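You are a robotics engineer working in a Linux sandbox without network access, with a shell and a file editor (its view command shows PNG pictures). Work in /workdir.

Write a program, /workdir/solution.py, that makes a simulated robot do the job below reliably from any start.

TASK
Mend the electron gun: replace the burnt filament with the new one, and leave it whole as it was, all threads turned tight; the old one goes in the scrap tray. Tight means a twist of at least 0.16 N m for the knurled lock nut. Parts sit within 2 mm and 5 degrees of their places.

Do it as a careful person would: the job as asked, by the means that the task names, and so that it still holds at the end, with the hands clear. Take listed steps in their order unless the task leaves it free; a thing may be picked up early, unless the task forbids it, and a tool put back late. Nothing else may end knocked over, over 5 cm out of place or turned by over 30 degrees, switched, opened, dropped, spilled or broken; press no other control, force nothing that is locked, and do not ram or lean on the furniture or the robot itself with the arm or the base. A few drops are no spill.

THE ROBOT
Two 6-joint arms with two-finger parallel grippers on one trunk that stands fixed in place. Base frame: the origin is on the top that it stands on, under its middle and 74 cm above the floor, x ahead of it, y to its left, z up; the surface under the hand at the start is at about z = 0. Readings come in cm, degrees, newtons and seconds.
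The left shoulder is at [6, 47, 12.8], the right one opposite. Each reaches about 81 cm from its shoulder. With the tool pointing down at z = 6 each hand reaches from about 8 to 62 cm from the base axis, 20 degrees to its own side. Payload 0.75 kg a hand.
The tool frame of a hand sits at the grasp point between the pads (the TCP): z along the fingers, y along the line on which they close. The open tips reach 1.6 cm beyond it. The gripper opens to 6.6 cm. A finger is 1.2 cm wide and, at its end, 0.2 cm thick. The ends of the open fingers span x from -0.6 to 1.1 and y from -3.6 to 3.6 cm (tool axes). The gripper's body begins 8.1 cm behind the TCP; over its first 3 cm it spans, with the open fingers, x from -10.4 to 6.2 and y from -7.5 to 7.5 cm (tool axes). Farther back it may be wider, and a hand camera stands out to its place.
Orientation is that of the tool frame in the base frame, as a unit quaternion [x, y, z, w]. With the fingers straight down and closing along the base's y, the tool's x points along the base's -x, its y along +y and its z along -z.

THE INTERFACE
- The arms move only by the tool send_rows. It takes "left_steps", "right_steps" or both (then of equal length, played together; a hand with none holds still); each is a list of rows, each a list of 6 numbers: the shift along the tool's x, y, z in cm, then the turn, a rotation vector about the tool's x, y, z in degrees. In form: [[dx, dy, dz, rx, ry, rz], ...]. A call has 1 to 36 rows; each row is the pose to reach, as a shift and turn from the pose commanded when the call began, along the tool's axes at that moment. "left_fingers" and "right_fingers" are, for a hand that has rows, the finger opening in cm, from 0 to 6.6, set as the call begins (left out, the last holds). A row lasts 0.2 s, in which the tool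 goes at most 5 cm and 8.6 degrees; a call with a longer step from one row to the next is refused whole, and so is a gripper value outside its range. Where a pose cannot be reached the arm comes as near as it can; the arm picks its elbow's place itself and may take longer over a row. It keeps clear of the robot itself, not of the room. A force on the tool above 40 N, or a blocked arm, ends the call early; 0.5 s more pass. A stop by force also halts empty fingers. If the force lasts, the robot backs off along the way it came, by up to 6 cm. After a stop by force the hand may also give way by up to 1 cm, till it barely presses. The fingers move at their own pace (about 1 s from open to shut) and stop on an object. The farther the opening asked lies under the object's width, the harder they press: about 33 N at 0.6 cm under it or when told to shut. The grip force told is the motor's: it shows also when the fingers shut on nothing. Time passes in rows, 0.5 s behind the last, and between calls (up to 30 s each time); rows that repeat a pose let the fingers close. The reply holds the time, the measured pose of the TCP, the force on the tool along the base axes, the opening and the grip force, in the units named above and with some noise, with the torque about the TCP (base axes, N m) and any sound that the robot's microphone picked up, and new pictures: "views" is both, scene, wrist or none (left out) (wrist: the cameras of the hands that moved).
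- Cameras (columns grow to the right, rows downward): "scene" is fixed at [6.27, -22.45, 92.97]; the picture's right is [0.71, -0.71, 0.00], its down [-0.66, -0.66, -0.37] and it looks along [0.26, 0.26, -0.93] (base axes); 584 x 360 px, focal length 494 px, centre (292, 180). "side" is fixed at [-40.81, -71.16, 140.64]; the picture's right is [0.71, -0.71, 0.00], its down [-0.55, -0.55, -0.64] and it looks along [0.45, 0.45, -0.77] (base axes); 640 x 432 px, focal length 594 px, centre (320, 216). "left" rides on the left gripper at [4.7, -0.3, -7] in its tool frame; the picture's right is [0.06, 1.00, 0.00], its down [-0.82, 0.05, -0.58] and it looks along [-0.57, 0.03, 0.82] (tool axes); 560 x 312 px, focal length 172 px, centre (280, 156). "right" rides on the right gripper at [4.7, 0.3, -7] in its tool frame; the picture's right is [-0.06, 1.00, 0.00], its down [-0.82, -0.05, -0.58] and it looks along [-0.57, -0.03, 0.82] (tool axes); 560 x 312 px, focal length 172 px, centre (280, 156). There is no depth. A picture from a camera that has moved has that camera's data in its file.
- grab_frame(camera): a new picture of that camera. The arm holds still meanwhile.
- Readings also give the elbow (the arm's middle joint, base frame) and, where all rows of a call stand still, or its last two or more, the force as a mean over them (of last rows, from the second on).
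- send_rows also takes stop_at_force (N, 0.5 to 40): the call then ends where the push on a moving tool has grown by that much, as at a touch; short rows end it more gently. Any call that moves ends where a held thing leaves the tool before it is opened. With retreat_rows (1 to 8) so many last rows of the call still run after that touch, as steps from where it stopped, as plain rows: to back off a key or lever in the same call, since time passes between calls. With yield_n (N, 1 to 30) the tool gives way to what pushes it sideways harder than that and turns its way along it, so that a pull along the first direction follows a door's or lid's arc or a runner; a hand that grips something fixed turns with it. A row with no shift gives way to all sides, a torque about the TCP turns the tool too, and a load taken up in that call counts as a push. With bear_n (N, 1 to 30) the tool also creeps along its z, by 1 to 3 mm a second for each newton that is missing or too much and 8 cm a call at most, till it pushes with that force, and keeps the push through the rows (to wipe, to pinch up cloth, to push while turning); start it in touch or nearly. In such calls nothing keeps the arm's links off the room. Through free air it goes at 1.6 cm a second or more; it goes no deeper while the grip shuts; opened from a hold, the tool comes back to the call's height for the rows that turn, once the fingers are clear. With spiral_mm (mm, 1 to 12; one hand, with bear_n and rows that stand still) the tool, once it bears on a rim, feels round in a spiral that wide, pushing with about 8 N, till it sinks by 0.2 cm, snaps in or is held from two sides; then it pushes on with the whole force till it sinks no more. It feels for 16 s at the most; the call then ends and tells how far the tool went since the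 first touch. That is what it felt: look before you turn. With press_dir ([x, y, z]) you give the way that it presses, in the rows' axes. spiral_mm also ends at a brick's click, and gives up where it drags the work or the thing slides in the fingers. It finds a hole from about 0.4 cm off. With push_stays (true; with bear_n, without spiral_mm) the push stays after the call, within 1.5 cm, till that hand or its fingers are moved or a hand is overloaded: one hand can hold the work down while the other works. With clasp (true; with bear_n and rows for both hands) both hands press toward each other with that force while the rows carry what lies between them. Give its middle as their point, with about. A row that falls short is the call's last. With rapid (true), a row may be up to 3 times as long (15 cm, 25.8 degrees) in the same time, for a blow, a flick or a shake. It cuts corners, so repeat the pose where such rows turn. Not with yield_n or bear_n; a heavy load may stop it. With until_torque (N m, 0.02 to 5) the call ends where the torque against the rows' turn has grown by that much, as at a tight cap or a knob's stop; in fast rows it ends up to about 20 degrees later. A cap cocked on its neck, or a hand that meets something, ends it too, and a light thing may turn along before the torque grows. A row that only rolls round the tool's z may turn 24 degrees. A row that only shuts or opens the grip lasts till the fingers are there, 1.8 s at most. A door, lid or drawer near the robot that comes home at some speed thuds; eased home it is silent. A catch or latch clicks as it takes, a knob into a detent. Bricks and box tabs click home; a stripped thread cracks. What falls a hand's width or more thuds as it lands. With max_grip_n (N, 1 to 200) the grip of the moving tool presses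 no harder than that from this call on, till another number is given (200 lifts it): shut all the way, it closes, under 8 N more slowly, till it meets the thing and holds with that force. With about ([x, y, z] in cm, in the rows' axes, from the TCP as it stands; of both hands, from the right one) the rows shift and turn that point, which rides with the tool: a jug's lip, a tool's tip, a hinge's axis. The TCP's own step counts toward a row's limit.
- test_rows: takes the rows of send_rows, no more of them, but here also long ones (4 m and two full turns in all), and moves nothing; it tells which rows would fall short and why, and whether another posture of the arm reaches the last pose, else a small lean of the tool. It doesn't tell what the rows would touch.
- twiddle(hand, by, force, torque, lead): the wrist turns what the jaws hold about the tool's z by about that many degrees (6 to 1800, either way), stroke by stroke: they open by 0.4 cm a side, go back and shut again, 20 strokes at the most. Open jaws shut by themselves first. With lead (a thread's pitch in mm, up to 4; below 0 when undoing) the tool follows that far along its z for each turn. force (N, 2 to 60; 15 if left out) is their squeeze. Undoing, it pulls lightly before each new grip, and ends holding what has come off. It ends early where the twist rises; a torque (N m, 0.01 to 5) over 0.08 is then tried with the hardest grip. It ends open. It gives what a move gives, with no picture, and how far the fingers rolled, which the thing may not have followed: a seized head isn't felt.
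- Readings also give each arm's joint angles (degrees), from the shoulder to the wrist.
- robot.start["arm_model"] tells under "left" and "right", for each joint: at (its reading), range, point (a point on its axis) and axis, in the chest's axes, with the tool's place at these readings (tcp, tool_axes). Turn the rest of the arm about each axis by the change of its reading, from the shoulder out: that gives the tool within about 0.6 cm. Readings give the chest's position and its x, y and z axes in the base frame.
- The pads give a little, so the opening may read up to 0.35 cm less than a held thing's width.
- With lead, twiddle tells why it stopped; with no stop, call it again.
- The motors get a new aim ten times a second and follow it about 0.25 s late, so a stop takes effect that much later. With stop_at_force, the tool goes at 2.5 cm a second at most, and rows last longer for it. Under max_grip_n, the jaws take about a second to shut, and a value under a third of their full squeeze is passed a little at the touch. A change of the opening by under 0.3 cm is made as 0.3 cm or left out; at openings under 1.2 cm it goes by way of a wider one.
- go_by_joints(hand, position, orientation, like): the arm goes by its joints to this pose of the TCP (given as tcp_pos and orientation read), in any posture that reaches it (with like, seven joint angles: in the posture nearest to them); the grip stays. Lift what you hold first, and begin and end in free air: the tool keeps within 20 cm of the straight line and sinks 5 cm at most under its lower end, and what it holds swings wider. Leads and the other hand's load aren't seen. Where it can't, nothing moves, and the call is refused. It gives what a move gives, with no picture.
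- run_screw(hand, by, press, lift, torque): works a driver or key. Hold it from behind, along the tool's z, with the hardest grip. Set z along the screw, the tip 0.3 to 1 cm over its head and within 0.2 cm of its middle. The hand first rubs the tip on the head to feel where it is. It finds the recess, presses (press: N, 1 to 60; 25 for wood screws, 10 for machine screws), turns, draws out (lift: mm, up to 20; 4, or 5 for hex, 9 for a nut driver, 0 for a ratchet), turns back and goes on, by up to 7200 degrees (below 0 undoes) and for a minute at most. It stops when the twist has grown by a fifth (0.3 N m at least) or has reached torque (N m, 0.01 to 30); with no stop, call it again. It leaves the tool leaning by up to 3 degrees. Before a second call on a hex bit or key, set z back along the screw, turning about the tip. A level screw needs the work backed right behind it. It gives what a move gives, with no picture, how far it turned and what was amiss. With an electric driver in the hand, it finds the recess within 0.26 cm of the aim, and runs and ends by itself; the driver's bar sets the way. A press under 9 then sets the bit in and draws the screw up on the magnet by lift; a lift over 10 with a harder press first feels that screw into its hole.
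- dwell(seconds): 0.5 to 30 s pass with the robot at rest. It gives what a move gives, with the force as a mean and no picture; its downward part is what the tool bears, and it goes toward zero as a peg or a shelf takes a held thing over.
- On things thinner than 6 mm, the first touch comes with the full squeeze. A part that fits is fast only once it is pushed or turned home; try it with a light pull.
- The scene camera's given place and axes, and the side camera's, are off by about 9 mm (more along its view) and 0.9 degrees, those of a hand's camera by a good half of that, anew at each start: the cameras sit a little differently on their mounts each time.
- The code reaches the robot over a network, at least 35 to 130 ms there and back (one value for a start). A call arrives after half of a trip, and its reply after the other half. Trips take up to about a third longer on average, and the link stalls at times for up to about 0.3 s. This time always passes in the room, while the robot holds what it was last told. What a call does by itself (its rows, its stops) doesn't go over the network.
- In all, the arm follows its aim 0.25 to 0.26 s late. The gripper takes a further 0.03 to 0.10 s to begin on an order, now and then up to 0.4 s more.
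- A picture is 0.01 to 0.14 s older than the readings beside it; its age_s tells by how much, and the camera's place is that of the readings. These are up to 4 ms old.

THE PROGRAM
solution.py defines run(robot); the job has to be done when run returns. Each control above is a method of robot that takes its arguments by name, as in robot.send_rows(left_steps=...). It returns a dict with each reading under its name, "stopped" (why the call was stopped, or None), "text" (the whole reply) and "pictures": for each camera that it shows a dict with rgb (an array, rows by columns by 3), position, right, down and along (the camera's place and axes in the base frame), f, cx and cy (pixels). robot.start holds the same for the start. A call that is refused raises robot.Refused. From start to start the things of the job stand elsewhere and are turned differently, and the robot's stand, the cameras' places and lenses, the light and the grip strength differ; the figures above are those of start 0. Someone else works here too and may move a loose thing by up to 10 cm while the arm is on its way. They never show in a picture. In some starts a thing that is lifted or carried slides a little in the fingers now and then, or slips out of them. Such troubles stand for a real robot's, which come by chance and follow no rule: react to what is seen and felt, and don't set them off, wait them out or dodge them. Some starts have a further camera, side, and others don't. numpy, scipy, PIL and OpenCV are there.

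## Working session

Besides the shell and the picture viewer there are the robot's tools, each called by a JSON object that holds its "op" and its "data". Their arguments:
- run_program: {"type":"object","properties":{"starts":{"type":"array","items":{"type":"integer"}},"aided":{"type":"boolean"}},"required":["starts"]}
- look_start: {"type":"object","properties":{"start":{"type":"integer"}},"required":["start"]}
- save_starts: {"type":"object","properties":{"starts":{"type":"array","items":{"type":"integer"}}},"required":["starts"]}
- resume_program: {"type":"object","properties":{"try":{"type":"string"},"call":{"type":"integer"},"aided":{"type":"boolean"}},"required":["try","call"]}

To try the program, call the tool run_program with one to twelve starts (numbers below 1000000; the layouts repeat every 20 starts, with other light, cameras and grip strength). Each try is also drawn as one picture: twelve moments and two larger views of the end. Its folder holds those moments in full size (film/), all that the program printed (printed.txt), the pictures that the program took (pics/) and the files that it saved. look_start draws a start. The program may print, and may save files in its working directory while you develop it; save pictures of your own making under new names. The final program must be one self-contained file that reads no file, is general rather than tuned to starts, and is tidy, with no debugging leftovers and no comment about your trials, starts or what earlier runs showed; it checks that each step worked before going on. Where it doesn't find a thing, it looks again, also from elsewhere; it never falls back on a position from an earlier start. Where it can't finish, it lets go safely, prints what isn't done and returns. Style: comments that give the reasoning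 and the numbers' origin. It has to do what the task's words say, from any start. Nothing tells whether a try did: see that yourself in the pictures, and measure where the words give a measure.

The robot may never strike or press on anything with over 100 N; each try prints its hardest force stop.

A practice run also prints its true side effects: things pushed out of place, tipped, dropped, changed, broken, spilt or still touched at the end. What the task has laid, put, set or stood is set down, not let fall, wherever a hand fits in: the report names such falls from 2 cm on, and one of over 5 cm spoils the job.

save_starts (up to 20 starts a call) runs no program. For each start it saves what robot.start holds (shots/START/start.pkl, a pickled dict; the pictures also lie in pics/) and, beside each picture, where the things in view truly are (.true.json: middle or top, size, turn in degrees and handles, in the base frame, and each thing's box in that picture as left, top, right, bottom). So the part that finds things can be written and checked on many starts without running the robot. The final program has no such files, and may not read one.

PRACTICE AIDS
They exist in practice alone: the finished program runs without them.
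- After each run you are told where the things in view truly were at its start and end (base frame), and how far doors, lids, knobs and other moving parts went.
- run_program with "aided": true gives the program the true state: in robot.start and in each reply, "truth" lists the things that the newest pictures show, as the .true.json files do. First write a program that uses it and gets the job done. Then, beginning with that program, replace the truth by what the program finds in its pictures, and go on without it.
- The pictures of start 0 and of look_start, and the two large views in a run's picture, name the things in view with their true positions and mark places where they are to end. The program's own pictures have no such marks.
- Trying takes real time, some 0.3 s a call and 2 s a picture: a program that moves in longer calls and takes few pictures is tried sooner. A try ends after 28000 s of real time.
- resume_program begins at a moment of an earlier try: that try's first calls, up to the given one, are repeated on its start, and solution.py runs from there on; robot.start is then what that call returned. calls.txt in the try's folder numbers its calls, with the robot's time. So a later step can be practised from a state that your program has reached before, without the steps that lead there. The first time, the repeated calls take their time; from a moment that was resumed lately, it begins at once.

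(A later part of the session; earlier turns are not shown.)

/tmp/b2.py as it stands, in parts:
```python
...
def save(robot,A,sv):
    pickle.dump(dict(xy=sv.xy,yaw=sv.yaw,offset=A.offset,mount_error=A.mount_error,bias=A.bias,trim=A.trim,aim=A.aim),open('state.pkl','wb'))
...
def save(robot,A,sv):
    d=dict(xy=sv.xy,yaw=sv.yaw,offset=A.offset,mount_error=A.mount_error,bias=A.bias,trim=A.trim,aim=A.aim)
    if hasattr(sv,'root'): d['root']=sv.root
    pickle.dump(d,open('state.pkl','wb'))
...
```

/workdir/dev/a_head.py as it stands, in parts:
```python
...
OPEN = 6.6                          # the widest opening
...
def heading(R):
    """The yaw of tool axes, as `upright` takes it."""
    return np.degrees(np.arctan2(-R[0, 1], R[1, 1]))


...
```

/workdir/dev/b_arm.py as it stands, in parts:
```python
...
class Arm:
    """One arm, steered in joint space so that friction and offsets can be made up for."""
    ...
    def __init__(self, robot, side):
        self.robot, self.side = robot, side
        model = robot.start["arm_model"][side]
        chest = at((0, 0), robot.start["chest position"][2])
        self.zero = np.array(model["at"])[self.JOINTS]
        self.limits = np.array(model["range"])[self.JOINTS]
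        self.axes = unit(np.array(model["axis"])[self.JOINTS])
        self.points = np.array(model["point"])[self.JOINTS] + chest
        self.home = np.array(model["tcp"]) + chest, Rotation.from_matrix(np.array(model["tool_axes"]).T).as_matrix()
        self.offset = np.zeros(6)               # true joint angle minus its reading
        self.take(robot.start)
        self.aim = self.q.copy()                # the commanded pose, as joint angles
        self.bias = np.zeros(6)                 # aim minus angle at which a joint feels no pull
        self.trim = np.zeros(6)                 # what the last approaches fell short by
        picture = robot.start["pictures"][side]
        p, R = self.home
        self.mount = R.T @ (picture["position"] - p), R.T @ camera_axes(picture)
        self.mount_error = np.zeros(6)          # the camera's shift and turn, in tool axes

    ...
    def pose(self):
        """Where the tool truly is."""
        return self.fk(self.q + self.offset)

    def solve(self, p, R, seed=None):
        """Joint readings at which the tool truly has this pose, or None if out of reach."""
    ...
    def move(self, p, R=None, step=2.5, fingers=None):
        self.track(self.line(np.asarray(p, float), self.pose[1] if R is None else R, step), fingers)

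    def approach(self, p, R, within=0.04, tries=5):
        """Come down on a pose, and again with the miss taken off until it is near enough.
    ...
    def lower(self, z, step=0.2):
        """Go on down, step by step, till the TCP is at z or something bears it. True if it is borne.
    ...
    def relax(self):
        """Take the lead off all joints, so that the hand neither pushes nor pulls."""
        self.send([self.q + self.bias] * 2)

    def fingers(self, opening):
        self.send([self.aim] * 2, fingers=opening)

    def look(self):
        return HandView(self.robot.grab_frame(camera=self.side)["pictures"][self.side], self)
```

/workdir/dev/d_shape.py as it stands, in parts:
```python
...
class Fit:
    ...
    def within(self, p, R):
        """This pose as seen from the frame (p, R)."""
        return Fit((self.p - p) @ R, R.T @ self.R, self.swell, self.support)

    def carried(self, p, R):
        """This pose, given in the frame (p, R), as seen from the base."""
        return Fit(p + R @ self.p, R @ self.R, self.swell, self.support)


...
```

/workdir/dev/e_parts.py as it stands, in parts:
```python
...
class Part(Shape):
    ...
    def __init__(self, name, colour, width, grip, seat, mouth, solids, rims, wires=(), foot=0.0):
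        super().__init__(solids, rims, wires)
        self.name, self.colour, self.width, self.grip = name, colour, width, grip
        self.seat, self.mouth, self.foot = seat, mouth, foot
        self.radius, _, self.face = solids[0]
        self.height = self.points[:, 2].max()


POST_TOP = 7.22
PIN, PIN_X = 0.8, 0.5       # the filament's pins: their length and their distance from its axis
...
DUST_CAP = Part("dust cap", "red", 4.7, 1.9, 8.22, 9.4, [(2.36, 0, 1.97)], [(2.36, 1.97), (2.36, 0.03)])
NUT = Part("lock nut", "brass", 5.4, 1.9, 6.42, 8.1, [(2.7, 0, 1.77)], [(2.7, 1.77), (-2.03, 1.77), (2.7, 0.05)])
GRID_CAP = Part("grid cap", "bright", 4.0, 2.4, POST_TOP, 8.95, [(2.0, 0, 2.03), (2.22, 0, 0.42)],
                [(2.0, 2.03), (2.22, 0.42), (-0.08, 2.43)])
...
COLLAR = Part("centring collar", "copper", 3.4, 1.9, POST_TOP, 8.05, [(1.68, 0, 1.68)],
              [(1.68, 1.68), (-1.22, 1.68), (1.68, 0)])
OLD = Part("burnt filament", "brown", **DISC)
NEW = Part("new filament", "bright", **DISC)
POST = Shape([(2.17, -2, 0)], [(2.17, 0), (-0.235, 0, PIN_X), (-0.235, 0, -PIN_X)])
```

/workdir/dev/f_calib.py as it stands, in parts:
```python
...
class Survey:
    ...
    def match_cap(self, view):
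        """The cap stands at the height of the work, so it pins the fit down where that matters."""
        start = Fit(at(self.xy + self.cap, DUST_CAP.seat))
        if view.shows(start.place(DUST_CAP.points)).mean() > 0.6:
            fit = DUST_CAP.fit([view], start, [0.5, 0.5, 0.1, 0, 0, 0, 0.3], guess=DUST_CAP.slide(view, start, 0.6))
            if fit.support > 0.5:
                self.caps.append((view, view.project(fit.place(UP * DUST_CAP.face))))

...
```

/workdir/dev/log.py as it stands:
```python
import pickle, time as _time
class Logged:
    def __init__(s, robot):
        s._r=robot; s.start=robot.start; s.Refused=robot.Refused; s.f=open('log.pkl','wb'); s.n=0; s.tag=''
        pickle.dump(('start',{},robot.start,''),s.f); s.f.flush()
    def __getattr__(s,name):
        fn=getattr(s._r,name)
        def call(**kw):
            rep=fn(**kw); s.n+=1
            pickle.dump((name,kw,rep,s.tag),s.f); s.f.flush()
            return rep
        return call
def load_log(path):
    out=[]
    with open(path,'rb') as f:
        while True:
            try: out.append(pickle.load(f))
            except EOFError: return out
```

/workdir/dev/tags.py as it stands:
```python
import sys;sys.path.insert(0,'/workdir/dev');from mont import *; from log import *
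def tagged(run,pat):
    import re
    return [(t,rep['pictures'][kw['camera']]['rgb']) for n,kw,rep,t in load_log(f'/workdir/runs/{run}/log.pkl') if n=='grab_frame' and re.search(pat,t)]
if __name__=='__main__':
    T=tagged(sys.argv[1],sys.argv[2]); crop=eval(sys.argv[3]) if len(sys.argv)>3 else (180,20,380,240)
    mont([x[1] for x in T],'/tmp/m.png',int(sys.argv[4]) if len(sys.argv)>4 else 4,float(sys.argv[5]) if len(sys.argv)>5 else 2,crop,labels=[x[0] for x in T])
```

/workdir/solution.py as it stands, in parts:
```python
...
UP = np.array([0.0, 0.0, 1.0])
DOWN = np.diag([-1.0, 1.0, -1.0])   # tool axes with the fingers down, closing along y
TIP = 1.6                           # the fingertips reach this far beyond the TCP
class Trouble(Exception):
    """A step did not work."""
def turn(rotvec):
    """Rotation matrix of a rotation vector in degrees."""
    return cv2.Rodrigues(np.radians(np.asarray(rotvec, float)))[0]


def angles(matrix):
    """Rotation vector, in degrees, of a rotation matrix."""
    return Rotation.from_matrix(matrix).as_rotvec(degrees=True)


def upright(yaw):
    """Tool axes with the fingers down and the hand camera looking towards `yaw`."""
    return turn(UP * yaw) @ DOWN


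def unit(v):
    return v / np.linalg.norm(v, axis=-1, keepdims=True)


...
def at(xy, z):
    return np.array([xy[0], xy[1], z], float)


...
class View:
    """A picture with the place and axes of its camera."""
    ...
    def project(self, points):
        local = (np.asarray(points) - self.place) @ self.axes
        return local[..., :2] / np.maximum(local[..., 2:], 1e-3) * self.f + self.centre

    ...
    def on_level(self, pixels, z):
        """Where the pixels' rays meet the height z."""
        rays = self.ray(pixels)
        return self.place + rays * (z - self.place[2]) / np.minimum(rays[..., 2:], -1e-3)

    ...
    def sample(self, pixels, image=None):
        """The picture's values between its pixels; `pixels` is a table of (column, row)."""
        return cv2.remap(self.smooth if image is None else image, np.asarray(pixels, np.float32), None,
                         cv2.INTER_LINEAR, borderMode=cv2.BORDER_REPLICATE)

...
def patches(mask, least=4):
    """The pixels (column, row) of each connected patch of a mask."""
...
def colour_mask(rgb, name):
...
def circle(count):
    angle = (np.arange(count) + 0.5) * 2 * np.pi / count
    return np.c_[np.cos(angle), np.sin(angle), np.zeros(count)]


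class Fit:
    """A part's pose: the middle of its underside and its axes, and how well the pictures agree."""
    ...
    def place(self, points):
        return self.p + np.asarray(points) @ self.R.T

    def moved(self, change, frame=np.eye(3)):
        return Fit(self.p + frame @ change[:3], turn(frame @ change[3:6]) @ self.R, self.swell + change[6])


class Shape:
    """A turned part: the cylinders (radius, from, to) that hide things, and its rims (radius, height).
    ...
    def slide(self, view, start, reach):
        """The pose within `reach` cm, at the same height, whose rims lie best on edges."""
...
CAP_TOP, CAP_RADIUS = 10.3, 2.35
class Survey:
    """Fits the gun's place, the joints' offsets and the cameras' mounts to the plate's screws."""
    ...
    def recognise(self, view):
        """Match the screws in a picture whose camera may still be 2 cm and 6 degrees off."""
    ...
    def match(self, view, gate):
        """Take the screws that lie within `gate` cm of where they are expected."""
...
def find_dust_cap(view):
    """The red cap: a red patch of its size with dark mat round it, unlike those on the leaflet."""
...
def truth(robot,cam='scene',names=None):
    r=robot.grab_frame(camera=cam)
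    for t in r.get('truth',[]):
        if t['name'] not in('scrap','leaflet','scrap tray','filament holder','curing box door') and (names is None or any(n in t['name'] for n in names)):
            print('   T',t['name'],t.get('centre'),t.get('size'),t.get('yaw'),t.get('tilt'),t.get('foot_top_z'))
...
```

```bash
cd /workdir && python3 - <<'EOF'
s=open('dev/e_parts.py').read()
s=s.replace('''        self.name, self.colour, self.width''','''        self.plain = Shape(solids, rims)
        self.name, self.colour, self.width''')
open('dev/e_parts.py','w').write(s)
EOF
cat > dev/g_room.py <<'EOF'


# ------------------------------------------------------------------ the bench

PLATE_TOP, TRAY_FLOOR, TRAY_RIM = 1.0, 0.4, 2.6
GUN_RADIUS = 2.9        # of the ribbed insulator


class Room:
    """Where a hand has room: clear of the gun, of the camera's pole and of the leaflet."""

    CORNER = np.array([-20, -60])   # of a map with cells of 1 cm

    def __init__(self, scene, gun):
        self.gun, self.top = gun, CAP_TOP
        seen = find_dust_cap(scene)
        if seen is not None and np.linalg.norm(seen - gun) < 5:
            scene.place = scene.place + at(gun - seen, 0)
        cells = np.dstack([*np.indices((110, 120)), np.zeros((110, 120))]) + at(self.CORNER, 0)
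        paper = scene.sample(scene.project(cells), colour_mask(scene, "bright").astype(np.uint8))
        # Close the print, then drop all that is smaller than 9 cm. The bare table counts as paper.
        paper = cv2.morphologyEx(paper, cv2.MORPH_CLOSE, np.ones((3, 3)))
        paper = cv2.morphologyEx(paper, cv2.MORPH_OPEN, np.ones((9, 9))) > 0
        self.to_paper = ndimage.distance_transform_edt(~paper) - ndimage.distance_transform_edt(paper)

    def from_paper(self, points):
        cells = (np.atleast_2d(points)[:, :2] - self.CORNER).T
        return ndimage.map_coordinates(self.to_paper, cells, order=1, mode="nearest")

    def from_gun(self, points):
        return np.linalg.norm(np.asarray(points)[..., :2] - self.gun, axis=-1)

    def crowding(self, p, R, opening):
        """By how much the hand comes nearer than 1 cm to anything tall (sum of squares)."""
        # The fingers are wedges; the body's outline is rounded off at its corners.
        hand = [(x * (0.6 + 0.12 * h), y * (opening / 2 + 0.2 + 0.37 * h), TIP - h)
                for h in (0, 2, 4, 6) for x in (-1, 1) for y in (-1, 1)]
        hand += [(x, side * y, -8.1) for x, y in ((6.2, 3), (2.5, 7.5), (-4, 7.5), (-10.4, 4)) for side in (-1, 0, 1)]
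        points = p + np.array(hand) @ R.T
        z = points[:, 2]
        gaps = [np.maximum(self.from_gun(points) - GUN_RADIUS, z - self.top + 0.5),
                np.linalg.norm(points[:, :2], axis=1) - np.where(z < 4, 5.5, 2.0),
                self.from_paper(points) + 0.3 * z]      # the leaflet leans back by 20 degrees
        return np.sum(np.maximum(1 - np.array(gaps), 0) ** 2)

    def sightings(self, view, part):
        """The places where a patch of the part's colour and size shows, the likeliest first."""
        z, found = part.foot + part.face, []
        mask = colour_mask(view, part.colour)
        if part.colour in ("bright", "brown"):
            mask = ndimage.binary_opening(ndimage.binary_closing(mask), iterations=2)
        for pixels in patches(mask, 15):
            points = view.on_level(pixels, z)[:, :2].astype(np.float32)
            xy, radius = cv2.minEnclosingCircle(points)
            size, roundness = radius / part.radius, cv2.contourArea(cv2.convexHull(points)) / (np.pi * radius ** 2)
            if (0.65 < size < 1.6 and roundness > 0.45 and self.from_paper(xy)[0] > -3
                    and self.from_gun(xy) > GUN_RADIUS + 0.5 and 6 < np.linalg.norm(xy) < 60):
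                found.append((abs(np.log(size / 1.05)) + 1 - roundness, xy))
        return [np.array(xy) for _, xy in sorted(found)]


def clutter(views, points):
    """The share of the points at which no picture shows bare mat (of those that show at all)."""
    shown, bare = np.zeros((2, len(points)), bool)
    for view in views:
        high, low = view.smooth.max(2), view.smooth.min(2)
        thing = (colour_mask(view, "bright") | (high - low > 0.25 * high + 12)).astype(np.uint8)
        shows = view.shows(points)
        shown |= shows
        bare |= shows & (view.sample(view.project(points)[None], thing)[0] == 0)
    return np.sum(shown & ~bare) / max(shown.sum(), 1)


def find_tray(view):
    """The middle of the yellow tray (12 by 8.5 cm), or of as much of it as shows."""
    best = None
    for pixels in patches(ndimage.binary_closing(colour_mask(view, "brass"), iterations=2), 150):
        xy, sides, _ = cv2.minAreaRect(view.on_level(pixels, TRAY_RIM - 0.5)[:, :2].astype(np.float32))
        misfit = abs(max(sides) - 12) + abs(min(sides) - 8.5)
        if misfit < 7 and max(sides) > 7.5 and np.linalg.norm(xy) < 65 and (best is None or misfit < best[0]):
            best = misfit, np.array(xy)
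    return None if best is None else best[1]


def locate(part, views, xy, floors, tilts, reach):
    """The part's pose near xy: tries each height and, in six directions, each tilt."""
    fits = []
    for z, tilt in itertools.product(floors, tilts):
        for way in circle(6 if tilt else 1):
            R = turn(way * tilt)
            start = Fit(at(xy, z + part.face) - R @ UP * part.face, R)
            start = part.plain.slide(views[-1], start, reach)
            fits.append(part.plain.fit(views, start, [0.5, 0.5, 0.5, 12, 12, 0, 0.3]))
    return max(fits, key=lambda fit: fit.support)


def has_colour(part, views, fit):
    ring = fit.place(circle(24) * 0.85 * part.radius + UP * part.face)
    shares = [view.sample(view.project(ring)[None], colour_mask(view, part.colour).astype(np.uint8)).mean()
              for view in views]
    return max(shares) > 0.4
EOF
cat > dev/h_job.py <<'EOF'


# ------------------------------------------------------------------ the job

PITCH = 0.1             # of the nut's thread, in cm
THREAD = 0.45           # the nut's travel on the thread
STROKE = 210            # degrees of one turn of the wrist


class Job:
    def __init__(self, robot):
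        self.robot = robot
        self.right, self.left = Arm(robot, "right"), Arm(robot, "left")
        self.room = self.survey = None
        self.places = {}        # where each loose part was last put or seen
        self.held = None        # (arm, part, its pose in the tool's frame)
        self.resting = set()

    # -------------------------------------------------------------- getting about

    def scene(self):
        for arm in (self.right, self.left):
            self.rest(arm)
        return View(self.robot.grab_frame(camera="scene")["pictures"]["scene"])

    def rest(self, arm):
        """Send an arm to its own side, out of the other's way and out of the scene camera's."""
        if arm not in self.resting:
            here = arm.pose[0]
            if here[2] < 16:
                arm.move(at(here, 17))
            arm.move([22, -38 * arm.sign, 25], upright(0))
            self.resting.add(arm)

    def travel(self, arm, p, R, fingers=None):
        """Go to a pose, over the gun and over the loose things (4 cm at most) if it is far."""
        self.rest(self.left if arm is self.right else self.right)
        self.resting.discard(arm)
        here = arm.pose[0]
        if np.linalg.norm((p - here)[:2]) > 9:
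            hanging = 2.7 if self.held else TIP
            passes_gun = self.room.from_gun(np.linspace(here, p, 30)).min() < 10
            level = hanging + 1.5 + (self.room.top if passes_gun else 4)
            if here[2] < level - 0.3:
                arm.move(at(here, level))
            if p[2] < level - 0.3:
                arm.move(at(p, level), R, fingers=fingers)
        arm.move(p, R, fingers=fingers)

    def arm_for(self, xy, favour=0.0):
        """The arm whose shoulder is nearer, with `favour` cm in favour of the right one."""
        right, left = (np.linalg.norm(xy[:2] - arm.points[1, :2]) for arm in (self.right, self.left))
        return self.right if right < left or right < min(left + favour, 55) else self.left

    def best_yaw(self, arm, p, opening, cost=lambda R: 0.0):
        """The turn of the upright hand at p that has most room and costs least."""
        options = []
        for yaw in np.arange(-180, 180, 10):
            R = upright(yaw)
            q = arm.solve(p, R, arm.zero)
            if q is not None and abs(q[5]) < 160:
                options.append((self.room.crowding(p, R, opening) + cost(R) + (yaw / 300) ** 2, yaw))
        if not options:
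            raise Trouble(f"the {arm.side} arm cannot reach {np.round(p, 1)}")
        return min(options)[1]

    # -------------------------------------------------------------- calibration

    def calibrate(self):
        """Find the gun, and learn from it where the hands and their cameras truly are."""
        xy = find_dust_cap(self.scene())
        if xy is None and "side" in self.robot.start["pictures"]:
            xy = find_dust_cap(View(self.robot.grab_frame(camera="side")["pictures"]["side"]))
        for x, y in itertools.product((25, 15), (-8, 5)):
            if xy is None:
                self.resting.discard(self.right)
                self.right.move([x, y, 25], upright(0))
                xy = find_dust_cap(self.right.look())
        if xy is None:
            raise Trouble("the gun was not found")
        self.survey = survey = Survey(xy)
        # Shifts from the gun's foot, and turns about z, y and x. The turns tell the camera's
        # mount from the joints; the first poses stay high, as the arm may still be 2 cm off.
        poses = [((-1, 0, 19), 0, 0, 0), ((-2, 0, 15), 0, 0, 0), ((0, 0, 13.5), 60, 0, 0),
                 ((0, 0, 13), 125, 0, 0), ((0, 0, 14), 30, 0, -15), ((0, 0, 13), -85, 0, 0),
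                 ((-1, 0, 15), 0, 15, 0), ((-3, 0, 14), 0, -15, 0), ((-1, -9, 13), 0, 0, 0),
                 ((-3, -11, 8), 0, 0, 0), ((-3, -10, 15), 0, 0, 0), ((2, 0, 13), 0, 0, 0)]
        for arm in (self.left, self.right):
            self.rest(self.left if arm is self.right else self.right)
            self.resting.discard(arm)
            seen = 0
            for shift, yaw, pitch, roll in poses:
                R = turn(UP * yaw * arm.sign) @ turn([0, pitch, 0]) @ turn([roll * arm.sign, 0, 0]) @ DOWN
                arm.move(at(survey.xy, 0) + np.multiply(shift, [1, arm.sign, 1]), R, fingers=OPEN)
                view = arm.look()
                if survey.match(view, 0.7) if seen >= 3 else survey.recognise(view):
                    seen += 1
                    if seen <= 4:
                        survey.fit()
            for view in [sight[0] for sight in survey.sights if sight[0].arm is arm]:
                survey.match_cap(view)
            misses = survey.fit()
            if seen < 6 or np.median(misses) > 0.6:
                raise Trouble(f"the {arm.side} hand's pictures do not fit the gun's plate")
            # A light touch on the dust cap tells the height of the fingertips.
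            above = at(survey.xy, CAP_TOP + TIP + 0.8)
            arm.move(above + UP * 2, upright(0), fingers=2.0)
            arm.approach(above, upright(0), tries=1)
            if arm.lower(above[2] - 1.6, step=0.15):
                note('touch', arm.pose[0][2] - TIP - CAP_TOP, arm.force[2])  #D
                survey.touches.append((arm, arm.q.copy()))
                survey.fit()
            arm.move(above + UP * 2, fingers=OPEN)
            note('calib', arm.side, seen, len(survey.caps), np.median(misses), misses.max(), survey.xy, survey.cap, survey.yaw, arm.offset, arm.mount_error)  #D
        self.room = Room(self.scene(), survey.xy)

    # -------------------------------------------------------------- looking

    def look_at_gun(self, arm):
        """Two pictures of the gun's top: one aslant, one from straight above."""
        views, R = [], upright(0)
        for ahead in (-0.5, 4.0):
            self.travel(arm, at(self.room.gun + [ahead, 0], self.room.top + TIP + 1.0), R, OPEN)
            tag('gun')  #D
            views.append(arm.look())
        return views

    def on_gun(self, part, views):
        """The part's pose if it lies on top of the gun, straight or not."""
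        fit = locate(part, views, self.room.gun, [part.seat, part.seat + 0.5], [0], 0.6)
        note('on gun?', part.name, fit.p - at(self.room.gun, part.seat), fit.tilt, fit.support, has_colour(part, views, fit))  #D
        return fit if fit.support > 0.45 and has_colour(part, views, fit) else None

    def examine(self, arm, part, xy):
        """Look closely at a place; the part's pose and the pictures if it lies there."""
        R = upright(self.best_yaw(arm, at(xy, 6.5), OPEN))
        views = []
        for ahead, aside in ((3, -4), (3, 4), (-0.5, 0)):
            p = at(xy, 6.5) + R @ [-ahead, aside, 0]
            if self.room.from_gun(xy) < 15:
                p[2] = self.room.top + TIP + 1.0
            if arm.solve(p, R) is not None and (aside == 0 or self.room.crowding(p, R, OPEN) < 1):
                self.travel(arm, p, R, OPEN)
                tag('examine ' + part.name)  #D
                views.append(arm.look())
        if not views:
            return None
        # A filament stands on its two pins, or has fallen over by 33 degrees onto its rim.
        fit = locate(part, views, xy, [part.foot, part.foot + PLATE_TOP], [0, 33] if part.foot else [0], 1.5)
        note('examined', part.name, fit.p, fit.tilt, fit.support, has_colour(part, views, fit))  #D
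        if fit.support < 0.45 or not has_colour(part, views, fit):
            return None
        if fit.tilt < 8:
            # It stands upright, and so on the mat or on the plate if it is near their height.
            floor = fit.p[2] - part.foot
            floor = next((z for z in (0, PLATE_TOP) if abs(floor - z) < 0.3), floor)
            fit = part.plain.fit(views, Fit(at(fit.p, floor + part.foot)), [0.5, 0.5, 0.03, 0, 0, 0, 0.3])
        return fit, views

    def vantages(self):
        """Pictures of the whole bench: from the scene camera, then from both hands."""
        yield self.scene()
        for x, y, yaw in ((-6, -7, 0), (5, -14, 60), (-6, 8, 0), (5, 14, -60), (4, -2, 120), (-4, 3, -120)):
            p = at(self.room.gun + [x, y], 20)
            arm = self.arm_for(p)
            self.travel(arm, p, upright(yaw), OPEN)
            tag('vantage')  #D
            yield arm.look()

    def candidates(self, part):
        if part in self.places:
            yield self.places.pop(part)
        for view in self.vantages():
            yield from self.room.sightings(view, part)[:3]

    def find(self, part):
        """Search for a loose part; gives the arm that is to take it, its pose and its pictures."""
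        tried = []
        for xy in self.candidates(part):
            arm = self.arm_for(xy, 0 if part.foot else 20)
            if any(np.linalg.norm(xy - other) < 1.2 for other in tried) or arm.solve(at(xy, 6.5), DOWN, arm.zero) is None:
                continue
            tried.append(xy)
            found = self.examine(arm, part, xy)
            if found:
                self.places[part] = found[0].p[:2]
                return (arm, *found)
        raise Trouble(f"the {part.name} was not found")

    # -------------------------------------------------------------- taking and setting down

    def grasp(self, arm, part, fit, yaw):
        """Shut the fingers on a part, after a last look that it is still there."""
        R, opening = upright(yaw), part.width + 1.4
        bite = part.face + TIP - part.grip      # how far the fingertips pass the part's face

        def grip_point():
            return fit.place(UP * part.face / 2) + UP * (part.grip - part.face / 2)

        self.travel(arm, grip_point() + UP * (bite + part.height - part.face + 0.8), R, opening)
        tag('pre ' + part.name)  #D
        view = arm.look()
        before = fit.p  #D
        fit = part.plain.fit([view], fit, [0.5, 0.5, 0.02, 0.5, 0.5, 0, 0.3], guess=part.plain.slide(view, fit, 0.7))
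        note('pre', part.name, fit.p - before, fit.support)  #D
        if fit.support < 0.4:
            raise Trouble(f"the {part.name} is no longer where it was")
        if part.foot:
            fit, clear = part.spin([view], fit)
            note('spin', fit.yaw, clear)  #D
        arm.approach(grip_point() + UP * bite, R, within=0.05, tries=3)
        arm.shift(-UP * (arm.pose[0][2] - grip_point()[2]))
        miss = arm.pose[0] - grip_point()  #D
        arm.fingers(0)
        # The pads give, so the opening reads up to 0.35 cm under the part's width.
        if not -0.4 < arm.width - part.width < 0.25:
            arm.fingers(opening)
            arm.move(arm.pose[0] + UP * (bite + 2), step=0.6)
            raise Trouble(f"the fingers missed the {part.name}")
        tag('shut ' + part.name)  #D
        view = arm.look()
        # The pads have centred the part between them; its height is still known.
        start = Fit(fit.p - view.tool[:, 1] * ((fit.place(UP * part.face / 2) - view.tcp) @ view.tool[:, 1]), fit.R, fit.swell)
        fit = part.fit([view], start, [0.2, 0.1, 0.02, 0.5, 1.0, 5 * part.foot, 0.3], view.tool)
        self.held = arm, part, fit.within(view.tcp, view.tool)
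        note('gripped', part.name, 'miss', miss, 'w', arm.width, 'in hand', self.held[2].p, angles(self.held[2].R @ DOWN), fit.swell, fit.support)  #D

    def lift(self, arm, by):
        """Straight up, slowly enough not to drag along what the part sat on."""
        p, R = arm.pose
        arm.move(p + UP * by, R, step=0.5)
        note('lifted', arm.pose[0] - p)  #D

    def release(self, by):
        arm, part, _ = self.held
        arm.relax()
        arm.fingers(arm.width + 1.1)
        self.held = None
        self.lift(arm, by)

    def check_hold(self, view):
        """Measure anew how the part lies in the fingers, as it may have slid."""
        arm, part, hold = self.held
        before = hold.carried(view.tcp, view.tool)
        fit = part.fit([view], before, [0.2, 0.1, 0.02, 0.3, 0.7, 5 * part.foot, 0.3], view.tool)
        if fit.support < 0.75 * hold.support or np.linalg.norm(fit.p - before.p) > 0.06:
            note('SLID?', (fit.p - before.p) @ view.tool, fit.support, hold.support)  #D
            guesses = [part.slide(view, before.moved(np.r_[0, 0, z, 0, tilt, 0, 0], view.tool), 0.6)
                       for z in (0, 0.4) for tilt in (0, -10, 10)]
            fit = max((part.fit([view], before, [0.4, 0.1, 0.4, 1, 8, 8 * part.foot, 0.12], view.tool, guess)
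                       for guess in guesses), key=lambda fit: fit.support)
        hold = fit.within(view.tcp, view.tool)
        note('hold', hold.p, angles(hold.R @ DOWN), hold.swell, hold.support)  #D
        self.held = arm, part, hold
        return hold

    def fetch(self, part):
        """Find a loose part and lift it."""
        arm, fit, views = self.find(part)
        middle, opening = fit.place(UP * part.face / 2), part.width + 1.4
        prints = np.array([(x, side * (opening / 2 + y), 0) for x in (-0.7, 0, 0.7) for y in (0, 0.6) for side in (-1, 1)])

        def cost(R):
            # A fallen filament is taken along the line that it fell about, leaning to the camera.
            lean = fit.R[:, 2] @ R
            return 6 * clutter(views, middle + prints @ R.T) + 40 * lean[1] ** 2 - lean[0]

        self.grasp(arm, part, fit, self.best_yaw(arm, middle + UP * (part.grip - part.face / 2), opening, cost))
        del self.places[part]
        self.lift(arm, 3.5)

    def set_down(self, xy, floor, R):
        arm, part, hold = self.held
        p = at(xy, floor + part.foot) - R @ hold.p
        self.travel(arm, p + UP * 3, R)
        arm.approach(p + UP * 0.7, R, tries=1)
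        borne = arm.lower(p[2] - 0.5)
        note('set', part.name, borne, arm.pose[0] - p, arm.force)  #D
        self.places[part] = (arm.pose[0] + R @ hold.p)[:2]
        self.release(4)

    def park(self):
        """Stand the held part on free mat beside the gun."""
        arm, part, _ = self.held
        gun, R = self.room.gun, upright(0)
        spots = [gun + [x, -y * arm.sign] for x in np.arange(-12, 9, 1.5) for y in np.arange(13, 32, 1.5)]
        spots = [xy for xy in spots if self.room.crowding(at(xy, part.grip), R, OPEN) == 0
                 and all(np.linalg.norm(xy - other) > 7.4 for other in self.places.values())]
        spots.sort(key=lambda xy: np.linalg.norm(xy - gun - [-1, -10 * arm.sign]))
        around = np.vstack([circle(int(6 * r)) * r * [0.8, 1, 1] for r in np.arange(0.5, 5, 0.6)]) + UP
        while spots:
            xy = spots[0]
            self.travel(arm, at(xy + [3, 0], 13), R)
            tag('park ' + part.name)  #D
            view = arm.look()
            self.check_hold(view)
            if clutter([view], at(xy, 0) + around * [1, 1, 1] - [0.5, 0, 0]) < 0.015:
                return self.set_down(xy, 0, R)
            note('spot taken', xy)  #D
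            spots = [other for other in spots if np.linalg.norm(other - xy) > 4]
        raise Trouble(f"there is no free place for the {part.name}")

    def scrap(self, xy):
        """Set the burnt filament down in the tray, which was last seen at xy."""
        arm = self.held[0]
        for _ in range(4):
            R = upright(self.best_yaw(arm, at(xy, TRAY_FLOOR + PIN + OLD.grip), 4))
            self.travel(arm, at(xy, 15) - R[:, 0] * 1.5, R)
            tag('tray')  #D
            view = arm.look()
            seen = find_tray(view)
            note('tray', xy, seen)  #D
            if seen is None:
                break
            xy, near = seen, np.linalg.norm(seen - xy) < 2
            if near:
                self.check_hold(view)
                return self.set_down(xy, TRAY_FLOOR, R)
        raise Trouble("the scrap tray was not found")

    # -------------------------------------------------------------- the nut

    def unscrew(self):
        """Turn the held nut till a light pull lifts it."""
        arm = self.held[0]
        for stroke in range(16):
            arm.relax()
            arm.roll(STROKE, rise=PITCH * STROKE / 360, step=7 if stroke == 0 else 12)
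            aim, (p, R) = arm.aim, arm.pose
            arm.move(p + UP * 0.35, R, step=0.2)
            note('unscrew', stroke, p - at(self.room.gun, 0), arm.pose[0][2] - p[2], arm.force, arm.torque[2])  #D
            if arm.pose[0][2] - p[2] > 0.15:
                return
            arm.relax()
            arm.fingers(OPEN)
            arm.roll(-STROKE, step=20)
            arm.fingers(0)
        raise Trouble("the lock nut does not come off")

    def tighten(self):
        arm = self.held[0]
        for stroke in range(16):
            if stroke < 6:
                arm.roll(-STROKE, rise=-PITCH * STROKE / 360)
            else:
                for k in range(STROKE // 5):  #D
                    arm.roll(-5, rise=-PITCH * 5 / 360, step=2.5)  #D
                    print(arm.torque[2], end=' ')  #D
                    if arm.torque[2] > 0.6:  #D
                        print(arm.reply['text'][-200:]); return  #D
            note('tighten', stroke, arm.pose[0] - at(self.room.gun, 0), arm.force, arm.torque[2])  #D
            arm.relax()
            arm.fingers(OPEN)
            arm.roll(STROKE, step=20)
            arm.fingers(0)
        raise Trouble("the lock nut does not get tight")

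    # -------------------------------------------------------------- on and off the gun

    def take_off(self, part, arm, views):
        fit = self.on_gun(part, views)
        if fit is None:
            raise Trouble(f"the {part.name} is not on the gun")
        if fit.tilt < 5 and abs(fit.p[2] - part.seat) < 0.3:
            fit = Fit(at(fit.p, part.seat))
        self.grasp(arm, part, fit, 15 * arm.sign - STROKE / 2 if part is NUT else 0)
        if part is NUT:
            self.unscrew()
        self.lift(arm, self.room.top + 0.8 - part.seat + part.foot)

    def put_on(self, under):
        """Lower the held part into its place; `under` is what it goes onto."""
        arm, part, hold = self.held
        gun, yaw = self.room.gun, 15 * arm.sign + STROKE / 2 if part is NUT else 0
        seat = part.seat + (THREAD if part is NUT else 0)
        target = Fit(at(gun, POST_TOP if under is POST else under.seat), turn(UP * (self.survey.yaw + 90)))

        def axes():
            # The tool's axes that bring the part upright; a filament's pins fit either way round.
            R = turn(UP * target.yaw) @ hold.R.T
            spin = yaw - heading(R)
            return turn(UP * (180 * round(spin / 180) if part.foot else spin)) @ R

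        if part.foot:
            yaw = 25 * arm.sign
        offsets = [(0, 0), (0, 0)] + [0.13 * way[:2] for way in circle(4)] + [0.25 * way[:2] for way in circle(6)]
        for offset in offsets:
            R = axes()
            self.travel(arm, at(gun, self.room.top + part.foot + 1.2) - R @ hold.p - 4 * unit(R[:, 0] * [1, 1, 0]), R)
            tag('sight ' + part.name)  #D
            view = arm.look()
            hold = self.check_hold(view)
            seen = under.fit([view], target, [0.15, 0.15, 0.02, 0, 0, 5, 0.3])
            note('target', seen.p - at(gun, target.p[2]), seen.yaw, seen.support)  #D
            xy = seen.p[:2] if seen.support > 0.45 else gun
            if under is POST and seen.support > 0.45:
                target = Fit(target.p, seen.R)
            R = axes()
            p = at(xy + offset, seat) - R @ hold.p
            self.travel(arm, p + UP * (self.room.top + part.foot + 1.2 - seat), R)
            miss = arm.approach(p + UP * (max(part.mouth, self.room.top - 0.4) - seat + 0.4), R)
            borne = arm.lower(p[2] - 0.25)
            note('lowered', part.name, miss, borne, arm.pose[0] - p, arm.force)  #D
            if arm.pose[0][2] - p[2] < 0.2:
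                return
            self.lift(arm, self.room.top + part.foot + 1.2 - seat - (arm.pose[0][2] - p[2]))
        raise Trouble(f"the {part.name} does not go into its place")

    def mend(self):
        self.calibrate()
        for part, top in ((DUST_CAP, 9.7), (NUT, 9.7), (GRID_CAP, 9.4), (COLLAR, 9.4)):
            self.take_off(part, self.right, self.look_at_gun(self.right))
            self.room.top = top
            self.park()
            T(self, part)  #D
        tray = next((xy for xy in map(find_tray, self.vantages()) if xy is not None), None)
        if tray is None:
            raise Trouble("the scrap tray was not found")
        arm = self.arm_for(tray)
        self.take_off(OLD, arm, self.look_at_gun(arm))
        self.room.top = POST_TOP
        self.scrap(tray)
        for part, under, top in ((NEW, POST, 9.4), (COLLAR, POST, 9.4), (GRID_CAP, COLLAR, 9.7), (NUT, GRID_CAP, 9.7), (DUST_CAP, GRID_CAP, CAP_TOP)):
            self.fetch(part)
            arm = self.held[0]
            self.put_on(under)
            if part is NUT:
                self.tighten()
            self.room.top = top
            self.release(top + TIP + 1 - arm.pose[0][2])
            self.on_gun(part, self.look_at_gun(arm))
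            T(self, part)  #D
        self.scene()
EOF
cat > dev/k_run.py <<'EOF'


def run(robot):
    robot = Logged(robot)  #D
    Job(robot).mend()
EOF
cat > dev/y_dbg.py <<'EOF'

ROBOT=[None]; _old_init=Job.__init__
def _init(s,robot): ROBOT[0]=robot; ROBOT.append(s); _old_init(s,robot)
Job.__init__=_init
def _f(a):
    if isinstance(a,(float,np.floating)): return '%.2f'%a
    if isinstance(a,np.ndarray): return '['+' '.join('%.2f'%v for v in a.ravel())+']'
    return str(a)
def note(*a):
    print('%d:'%ROBOT[0].n,*map(_f,a))
    if a[0]=='calib':
        j=ROBOT[1]; pickle.dump(dict(xy=j.survey.xy,yaw=j.survey.yaw,arms={A.side:(A.offset,A.mount_error) for A in(j.left,j.right)}),open('state.pkl','wb'))
def tag(t): ROBOT[0].tag=t
def T(job,part):
    for t in ROBOT[0].truth.values():
        if t['name'].split()[-1] in('cap','nut','collar','spacer','filament') and abs(t['centre'][2])>4: print('     T',t['name'],t['centre'],t.get('yaw'),t.get('tilt'),end=';')
    if ROBOT[0].truth: print()
EOF
python3 - <<'EOF'
s=open('/workdir/dev/log.py').read()
s=s.replace("s.n=0; s.tag=''","s.n=0; s.tag=''; s.truth={}")
s=s.replace("rep=fn(**kw); s.n+=1","rep=fn(**kw); s.n+=1\n            if name=='grab_frame': s.truth={t['name']:t for t in rep.get('truth',[])}")
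open('/workdir/dev/log.py','w').write(s)
s=open('/workdir/dev/b_arm.py').read()
s=s.replace('''        self.robot, self.side = robot, side
''','''        self.robot, self.side = robot, side
        self.sign = 1 if side == "right" else -1
''')
open('/workdir/dev/b_arm.py','w').write(s)
EOF
cat > dev/mk.sh <<'EOF'
#!/bin/bash
# dev build of the real program (with logging); mk.sh final strips the debugging lines
cd /workdir
if [ "$1" = final ]; then cat dev/[a-k]_*.py | grep -v '#D$' > solution.py; else cat dev/[a-k]_*.py dev/log.py dev/y_dbg.py $1 > solution.py; fi
python3 -m py_compile solution.py && rm -rf __pycache__
EOF
chmod +x dev/mk.sh; dev/mk.sh
```

```text
(no output)
```

{"op": "run_program", "data": {"starts": [0], "aided": true}}

```text
start 0: the program crashed; ended at 371 s after 202 calls; force stops 0; side effects: eg ring is still touched; picture: runs/016_start0/film.png
truly, at the start (base frame, cm): new filament middle [31.5, -6.7, 1.5], turned -143.0 degrees; dust cap middle [23.0, -0.5, 9.3], turned -90.0 degrees; knurled lock nut middle [23.0, -0.5, 7.3], turned -90.0 degrees; scrap top [36.1, 7.0, 0.4], turned -90.0 degrees; leaflet middle [55.2, -6.0, 13.3], turned -88.0 degrees; filament holder middle [24.0, 13.5, 0.8], turned -91.0 degrees; scrap tray middle [36.1, 7.0, 1.3], turned -90.0 degrees
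truly, at the end (base frame, cm): new filament middle [31.5, -6.7, 1.5], turned -143.0 degrees; grid cap middle [23.0, -0.5, 8.5], turned -87.0 degrees; dust cap middle [21.3, -13.4, 1.1], turned -90.0 degrees; knurled lock nut middle [16.5, -29.9, 11.6], turned 164.0 degrees; scrap top [36.1, 7.0, 0.4], turned -90.0 degrees; filament holder middle [24.0, 13.5, 0.8], turned -91.0 degrees; scrap tray middle [36.1, 7.0, 1.3], turned -90.0 degrees; curing box door middle [45.7, 73.9, 25.2], turned to 0.0 degrees (shut 0.0, open 110.0); curing box middle [35.1, 77.0, 24.5], turned 90.0 degrees; leaflet middle [55.2, -6.0, 13.3], turned -88.0 degrees
truly, parts that move: curing box door turns from 0 (shut) to 110 (open) degrees: 0 at the start, 0 to 0 on the way, 0 at the end
.10] 0.17
149: unscrew 4 [-0.04 0.20 8.71] 0.01 [0.60 0.20 -13.80] 0.12
156: unscrew 5 [0.12 -0.10 8.87] 0.02 [-0.60 -3.10 -17.90] 0.07
163: unscrew 6 [0.06 0.01 9.11] 0.41 [-0.20 2.50 -4.40] 0.06
164: lifted [-0.16 -0.42 3.73]
168: SLID? [0.10 0.05 0.01] 0.43 0.54
168: hold [0.09 -0.10 2.27] [1.46 -1.65 -89.81] -0.41 0.87
168: spot taken [28.40 -13.31]
170: hold [0.08 -0.10 2.27] [1.69 -1.75 -89.81] -0.25 0.89
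170: spot taken [13.40 -13.31]
172: hold [0.08 -0.10 2.27] [1.87 -2.01 -89.81] -0.22 0.91
172: spot taken [26.90 -17.81]
174: hold [0.08 -0.10 2.27] [1.85 -1.91 -89.81] -0.23 0.89
174: spot taken [14.90 -17.81]
176: hold [0.08 -0.10 2.27] [1.91 -1.90 -89.81] -0.28 0.94
176: spot taken [20.90 -20.81]
178: hold [0.08 -0.10 2.27] [2.00 -1.87 -89.81] -0.28 0.93
178: spot taken [10.40 -16.31]
180: hold [0.07 -0.10 2.27] [2.03 -1.98 -89.81] -0.26 0.93
180: spot taken [25.40 -22.31]
182: hold [0.08 -0.10 2.27] [2.08 -1.84 -89.81] -0.29 0.94
182: spot taken [16.40 -22.31]
184: hold [0.07 -0.10 2.27] [2.07 -1.99 -89.81] -0.17 0.91
184: spot taken [29.90 -20.81]
186: hold [0.08 -0.10 2.27] [2.11 -1.89 -89.81] -0.28 0.93
186: spot taken [11.90 -20.81]
188: hold [0.08 -0.10 2.27] [2.19 -1.87 -89.81] -0.31 0.94
188: spot taken [20.90 -25.31]
190: hold [0.08 -0.10 2.27] [2.23 -2.04 -89.81] -0.25 0.91
190: spot taken [28.40 -25.31]
192: hold [0.08 -0.10 2.27] [2.09 -1.76 -89.81] -0.32 0.94
192: spot taken [13.40 -25.31]
194: SLID? [0.06 -0.01 0.01] 0.46 0.94
194: hold [0.12 -0.10 2.49] [0.11 -0.30 -89.82] -0.22 0.96
194: spot taken [23.90 -28.31]
196: hold [0.12 -0.10 2.49] [0.11 -0.23 -89.82] -0.18 0.98
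196: spot taken [17.90 -28.31]
198: hold [0.12 -0.10 2.49] [0.16 -0.30 -89.82] -0.14 0.96
198: spot taken [28.40 -29.81]
200: hold [0.12 -0.10 2.50] [0.14 -0.20 -89.82] -0.15 0.96
200: spot taken [20.90 -31.31]
202: hold [0.12 -0.10 2.49] [0.19 -0.12 -89.82] -0.23 0.94
202: spot taken [13.40 -29.81]
Traceback (most recent call last):
  File "solution.py", line 1234, in run
    Job(robot).mend()
    ~~~~~~~~~~~~~~~^^
  File "solution.py", line 1210, in mend
    self.park()
    ~~~~~~~~~^^
  File "solution.py", line 1097, in park
    raise Trouble(f"there is no free place for the {part.name}")
<run_path>.Trouble: there is no free place for the lock nut
```

```bash
cd /workdir && head -32 runs/016_start0/printed.txt | cut -c1-220; python3 dev/tags.py 016_start0 'shut|park' '(190,20,370,220)' 4 2.2; python3 -c "
from PIL import Image
i=Image.open('/tmp/m.png'); i.crop((0,0,i.width,880)).save('/tmp/m.png')"
```

```text
37: touch -0.08 9.50
38: calib left 12 9 0.23 0.63 [21.77 -0.31] [0.07 -0.00] -0.04 [-0.00 0.30 -0.02 -0.14 3.16 -1.28] [-0.46 -0.43 0.66 0.17 0.27 0.13]
73: touch 0.13 9.00
74: calib right 10 16 0.30 1.36 [22.40 -0.31] [0.03 0.10] 0.56 [0.69 0.10 -0.12 -0.79 0.40 0.84] [-0.01 -0.24 0.24 -0.20 0.58 0.08]
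82: on gun? dust cap [0.04 0.15 -0.05] 0.80 0.93 True
84: pre dust cap [-0.00 -0.02 0.00] 0.87
90: gripped dust cap miss [0.01 0.01 0.04] w 4.61 in hand [-0.00 -0.11 1.78] [-0.08 -0.18 -0.15] -0.07 0.87
91: lifted [0.06 0.05 2.73]
95: hold [-0.01 -0.11 1.78] [-0.18 -0.33 -0.15] -0.12 0.86
101: set dust cap True [-0.01 0.07 -0.00] [0.80 0.40 7.40]
104: lifted [-0.01 0.06 4.13]
     T grid cap [23.0, -0.4, 8.5] -90.0 0;     T dust cap [24.3, -13.5, 12.3] -90.0 0;     T knurled lock nut [23.0, -0.5, 7.3] -90.0 0;
110: on gun? lock nut [0.01 -0.09 0.10] 0.27 0.60 True
112: pre lock nut [0.00 0.03 0.01] 0.66
118: gripped lock nut miss [-0.00 -0.01 -0.02] w 5.33 in hand [0.12 -0.10 1.87] [0.28 -0.60 -89.82] -0.56 0.54
121: unscrew 0 [0.06 0.01 8.36] 0.01 [-2.60 -8.40 -15.30] 0.11
128: unscrew 1 [0.08 -0.02 8.43] 0.00 [-1.40 -2.40 -10.40] 0.13
135: unscrew 2 [-0.02 0.17 8.51] 0.01 [0.00 0.70 -8.30] 0.10
142: unscrew 3 [0.09 -0.01 8.56] 0.03 [-1.20 -3.60 -13.10] 0.17
149: unscrew 4 [-0.04 0.20 8.71] 0.01 [0.60 0.20 -13.80] 0.12
156: unscrew 5 [0.12 -0.10 8.87] 0.02 [-0.60 -3.10 -17.90] 0.07
163: unscrew 6 [0.06 0.01 9.11] 0.41 [-0.20 2.50 -4.40] 0.06
164: lifted [-0.16 -0.42 3.73]
168: SLID? [0.10 0.05 0.01] 0.43 0.54
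168: hold [0.09 -0.10 2.27] [1.46 -1.65 -89.81] -0.41 0.87
168: spot taken [28.40 -13.31]
170: hold [0.08 -0.10 2.27] [1.69 -1.75 -89.81] -0.25 0.89
170: spot taken [13.40 -13.31]
172: hold [0.08 -0.10 2.27] [1.87 -2.01 -89.81] -0.22 0.91
172: spot taken [26.90 -17.81]
174: hold [0.08 -0.10 2.27] [1.85 -1.91 -89.81] -0.23 0.89
174: spot taken [14.90 -17.81]
```

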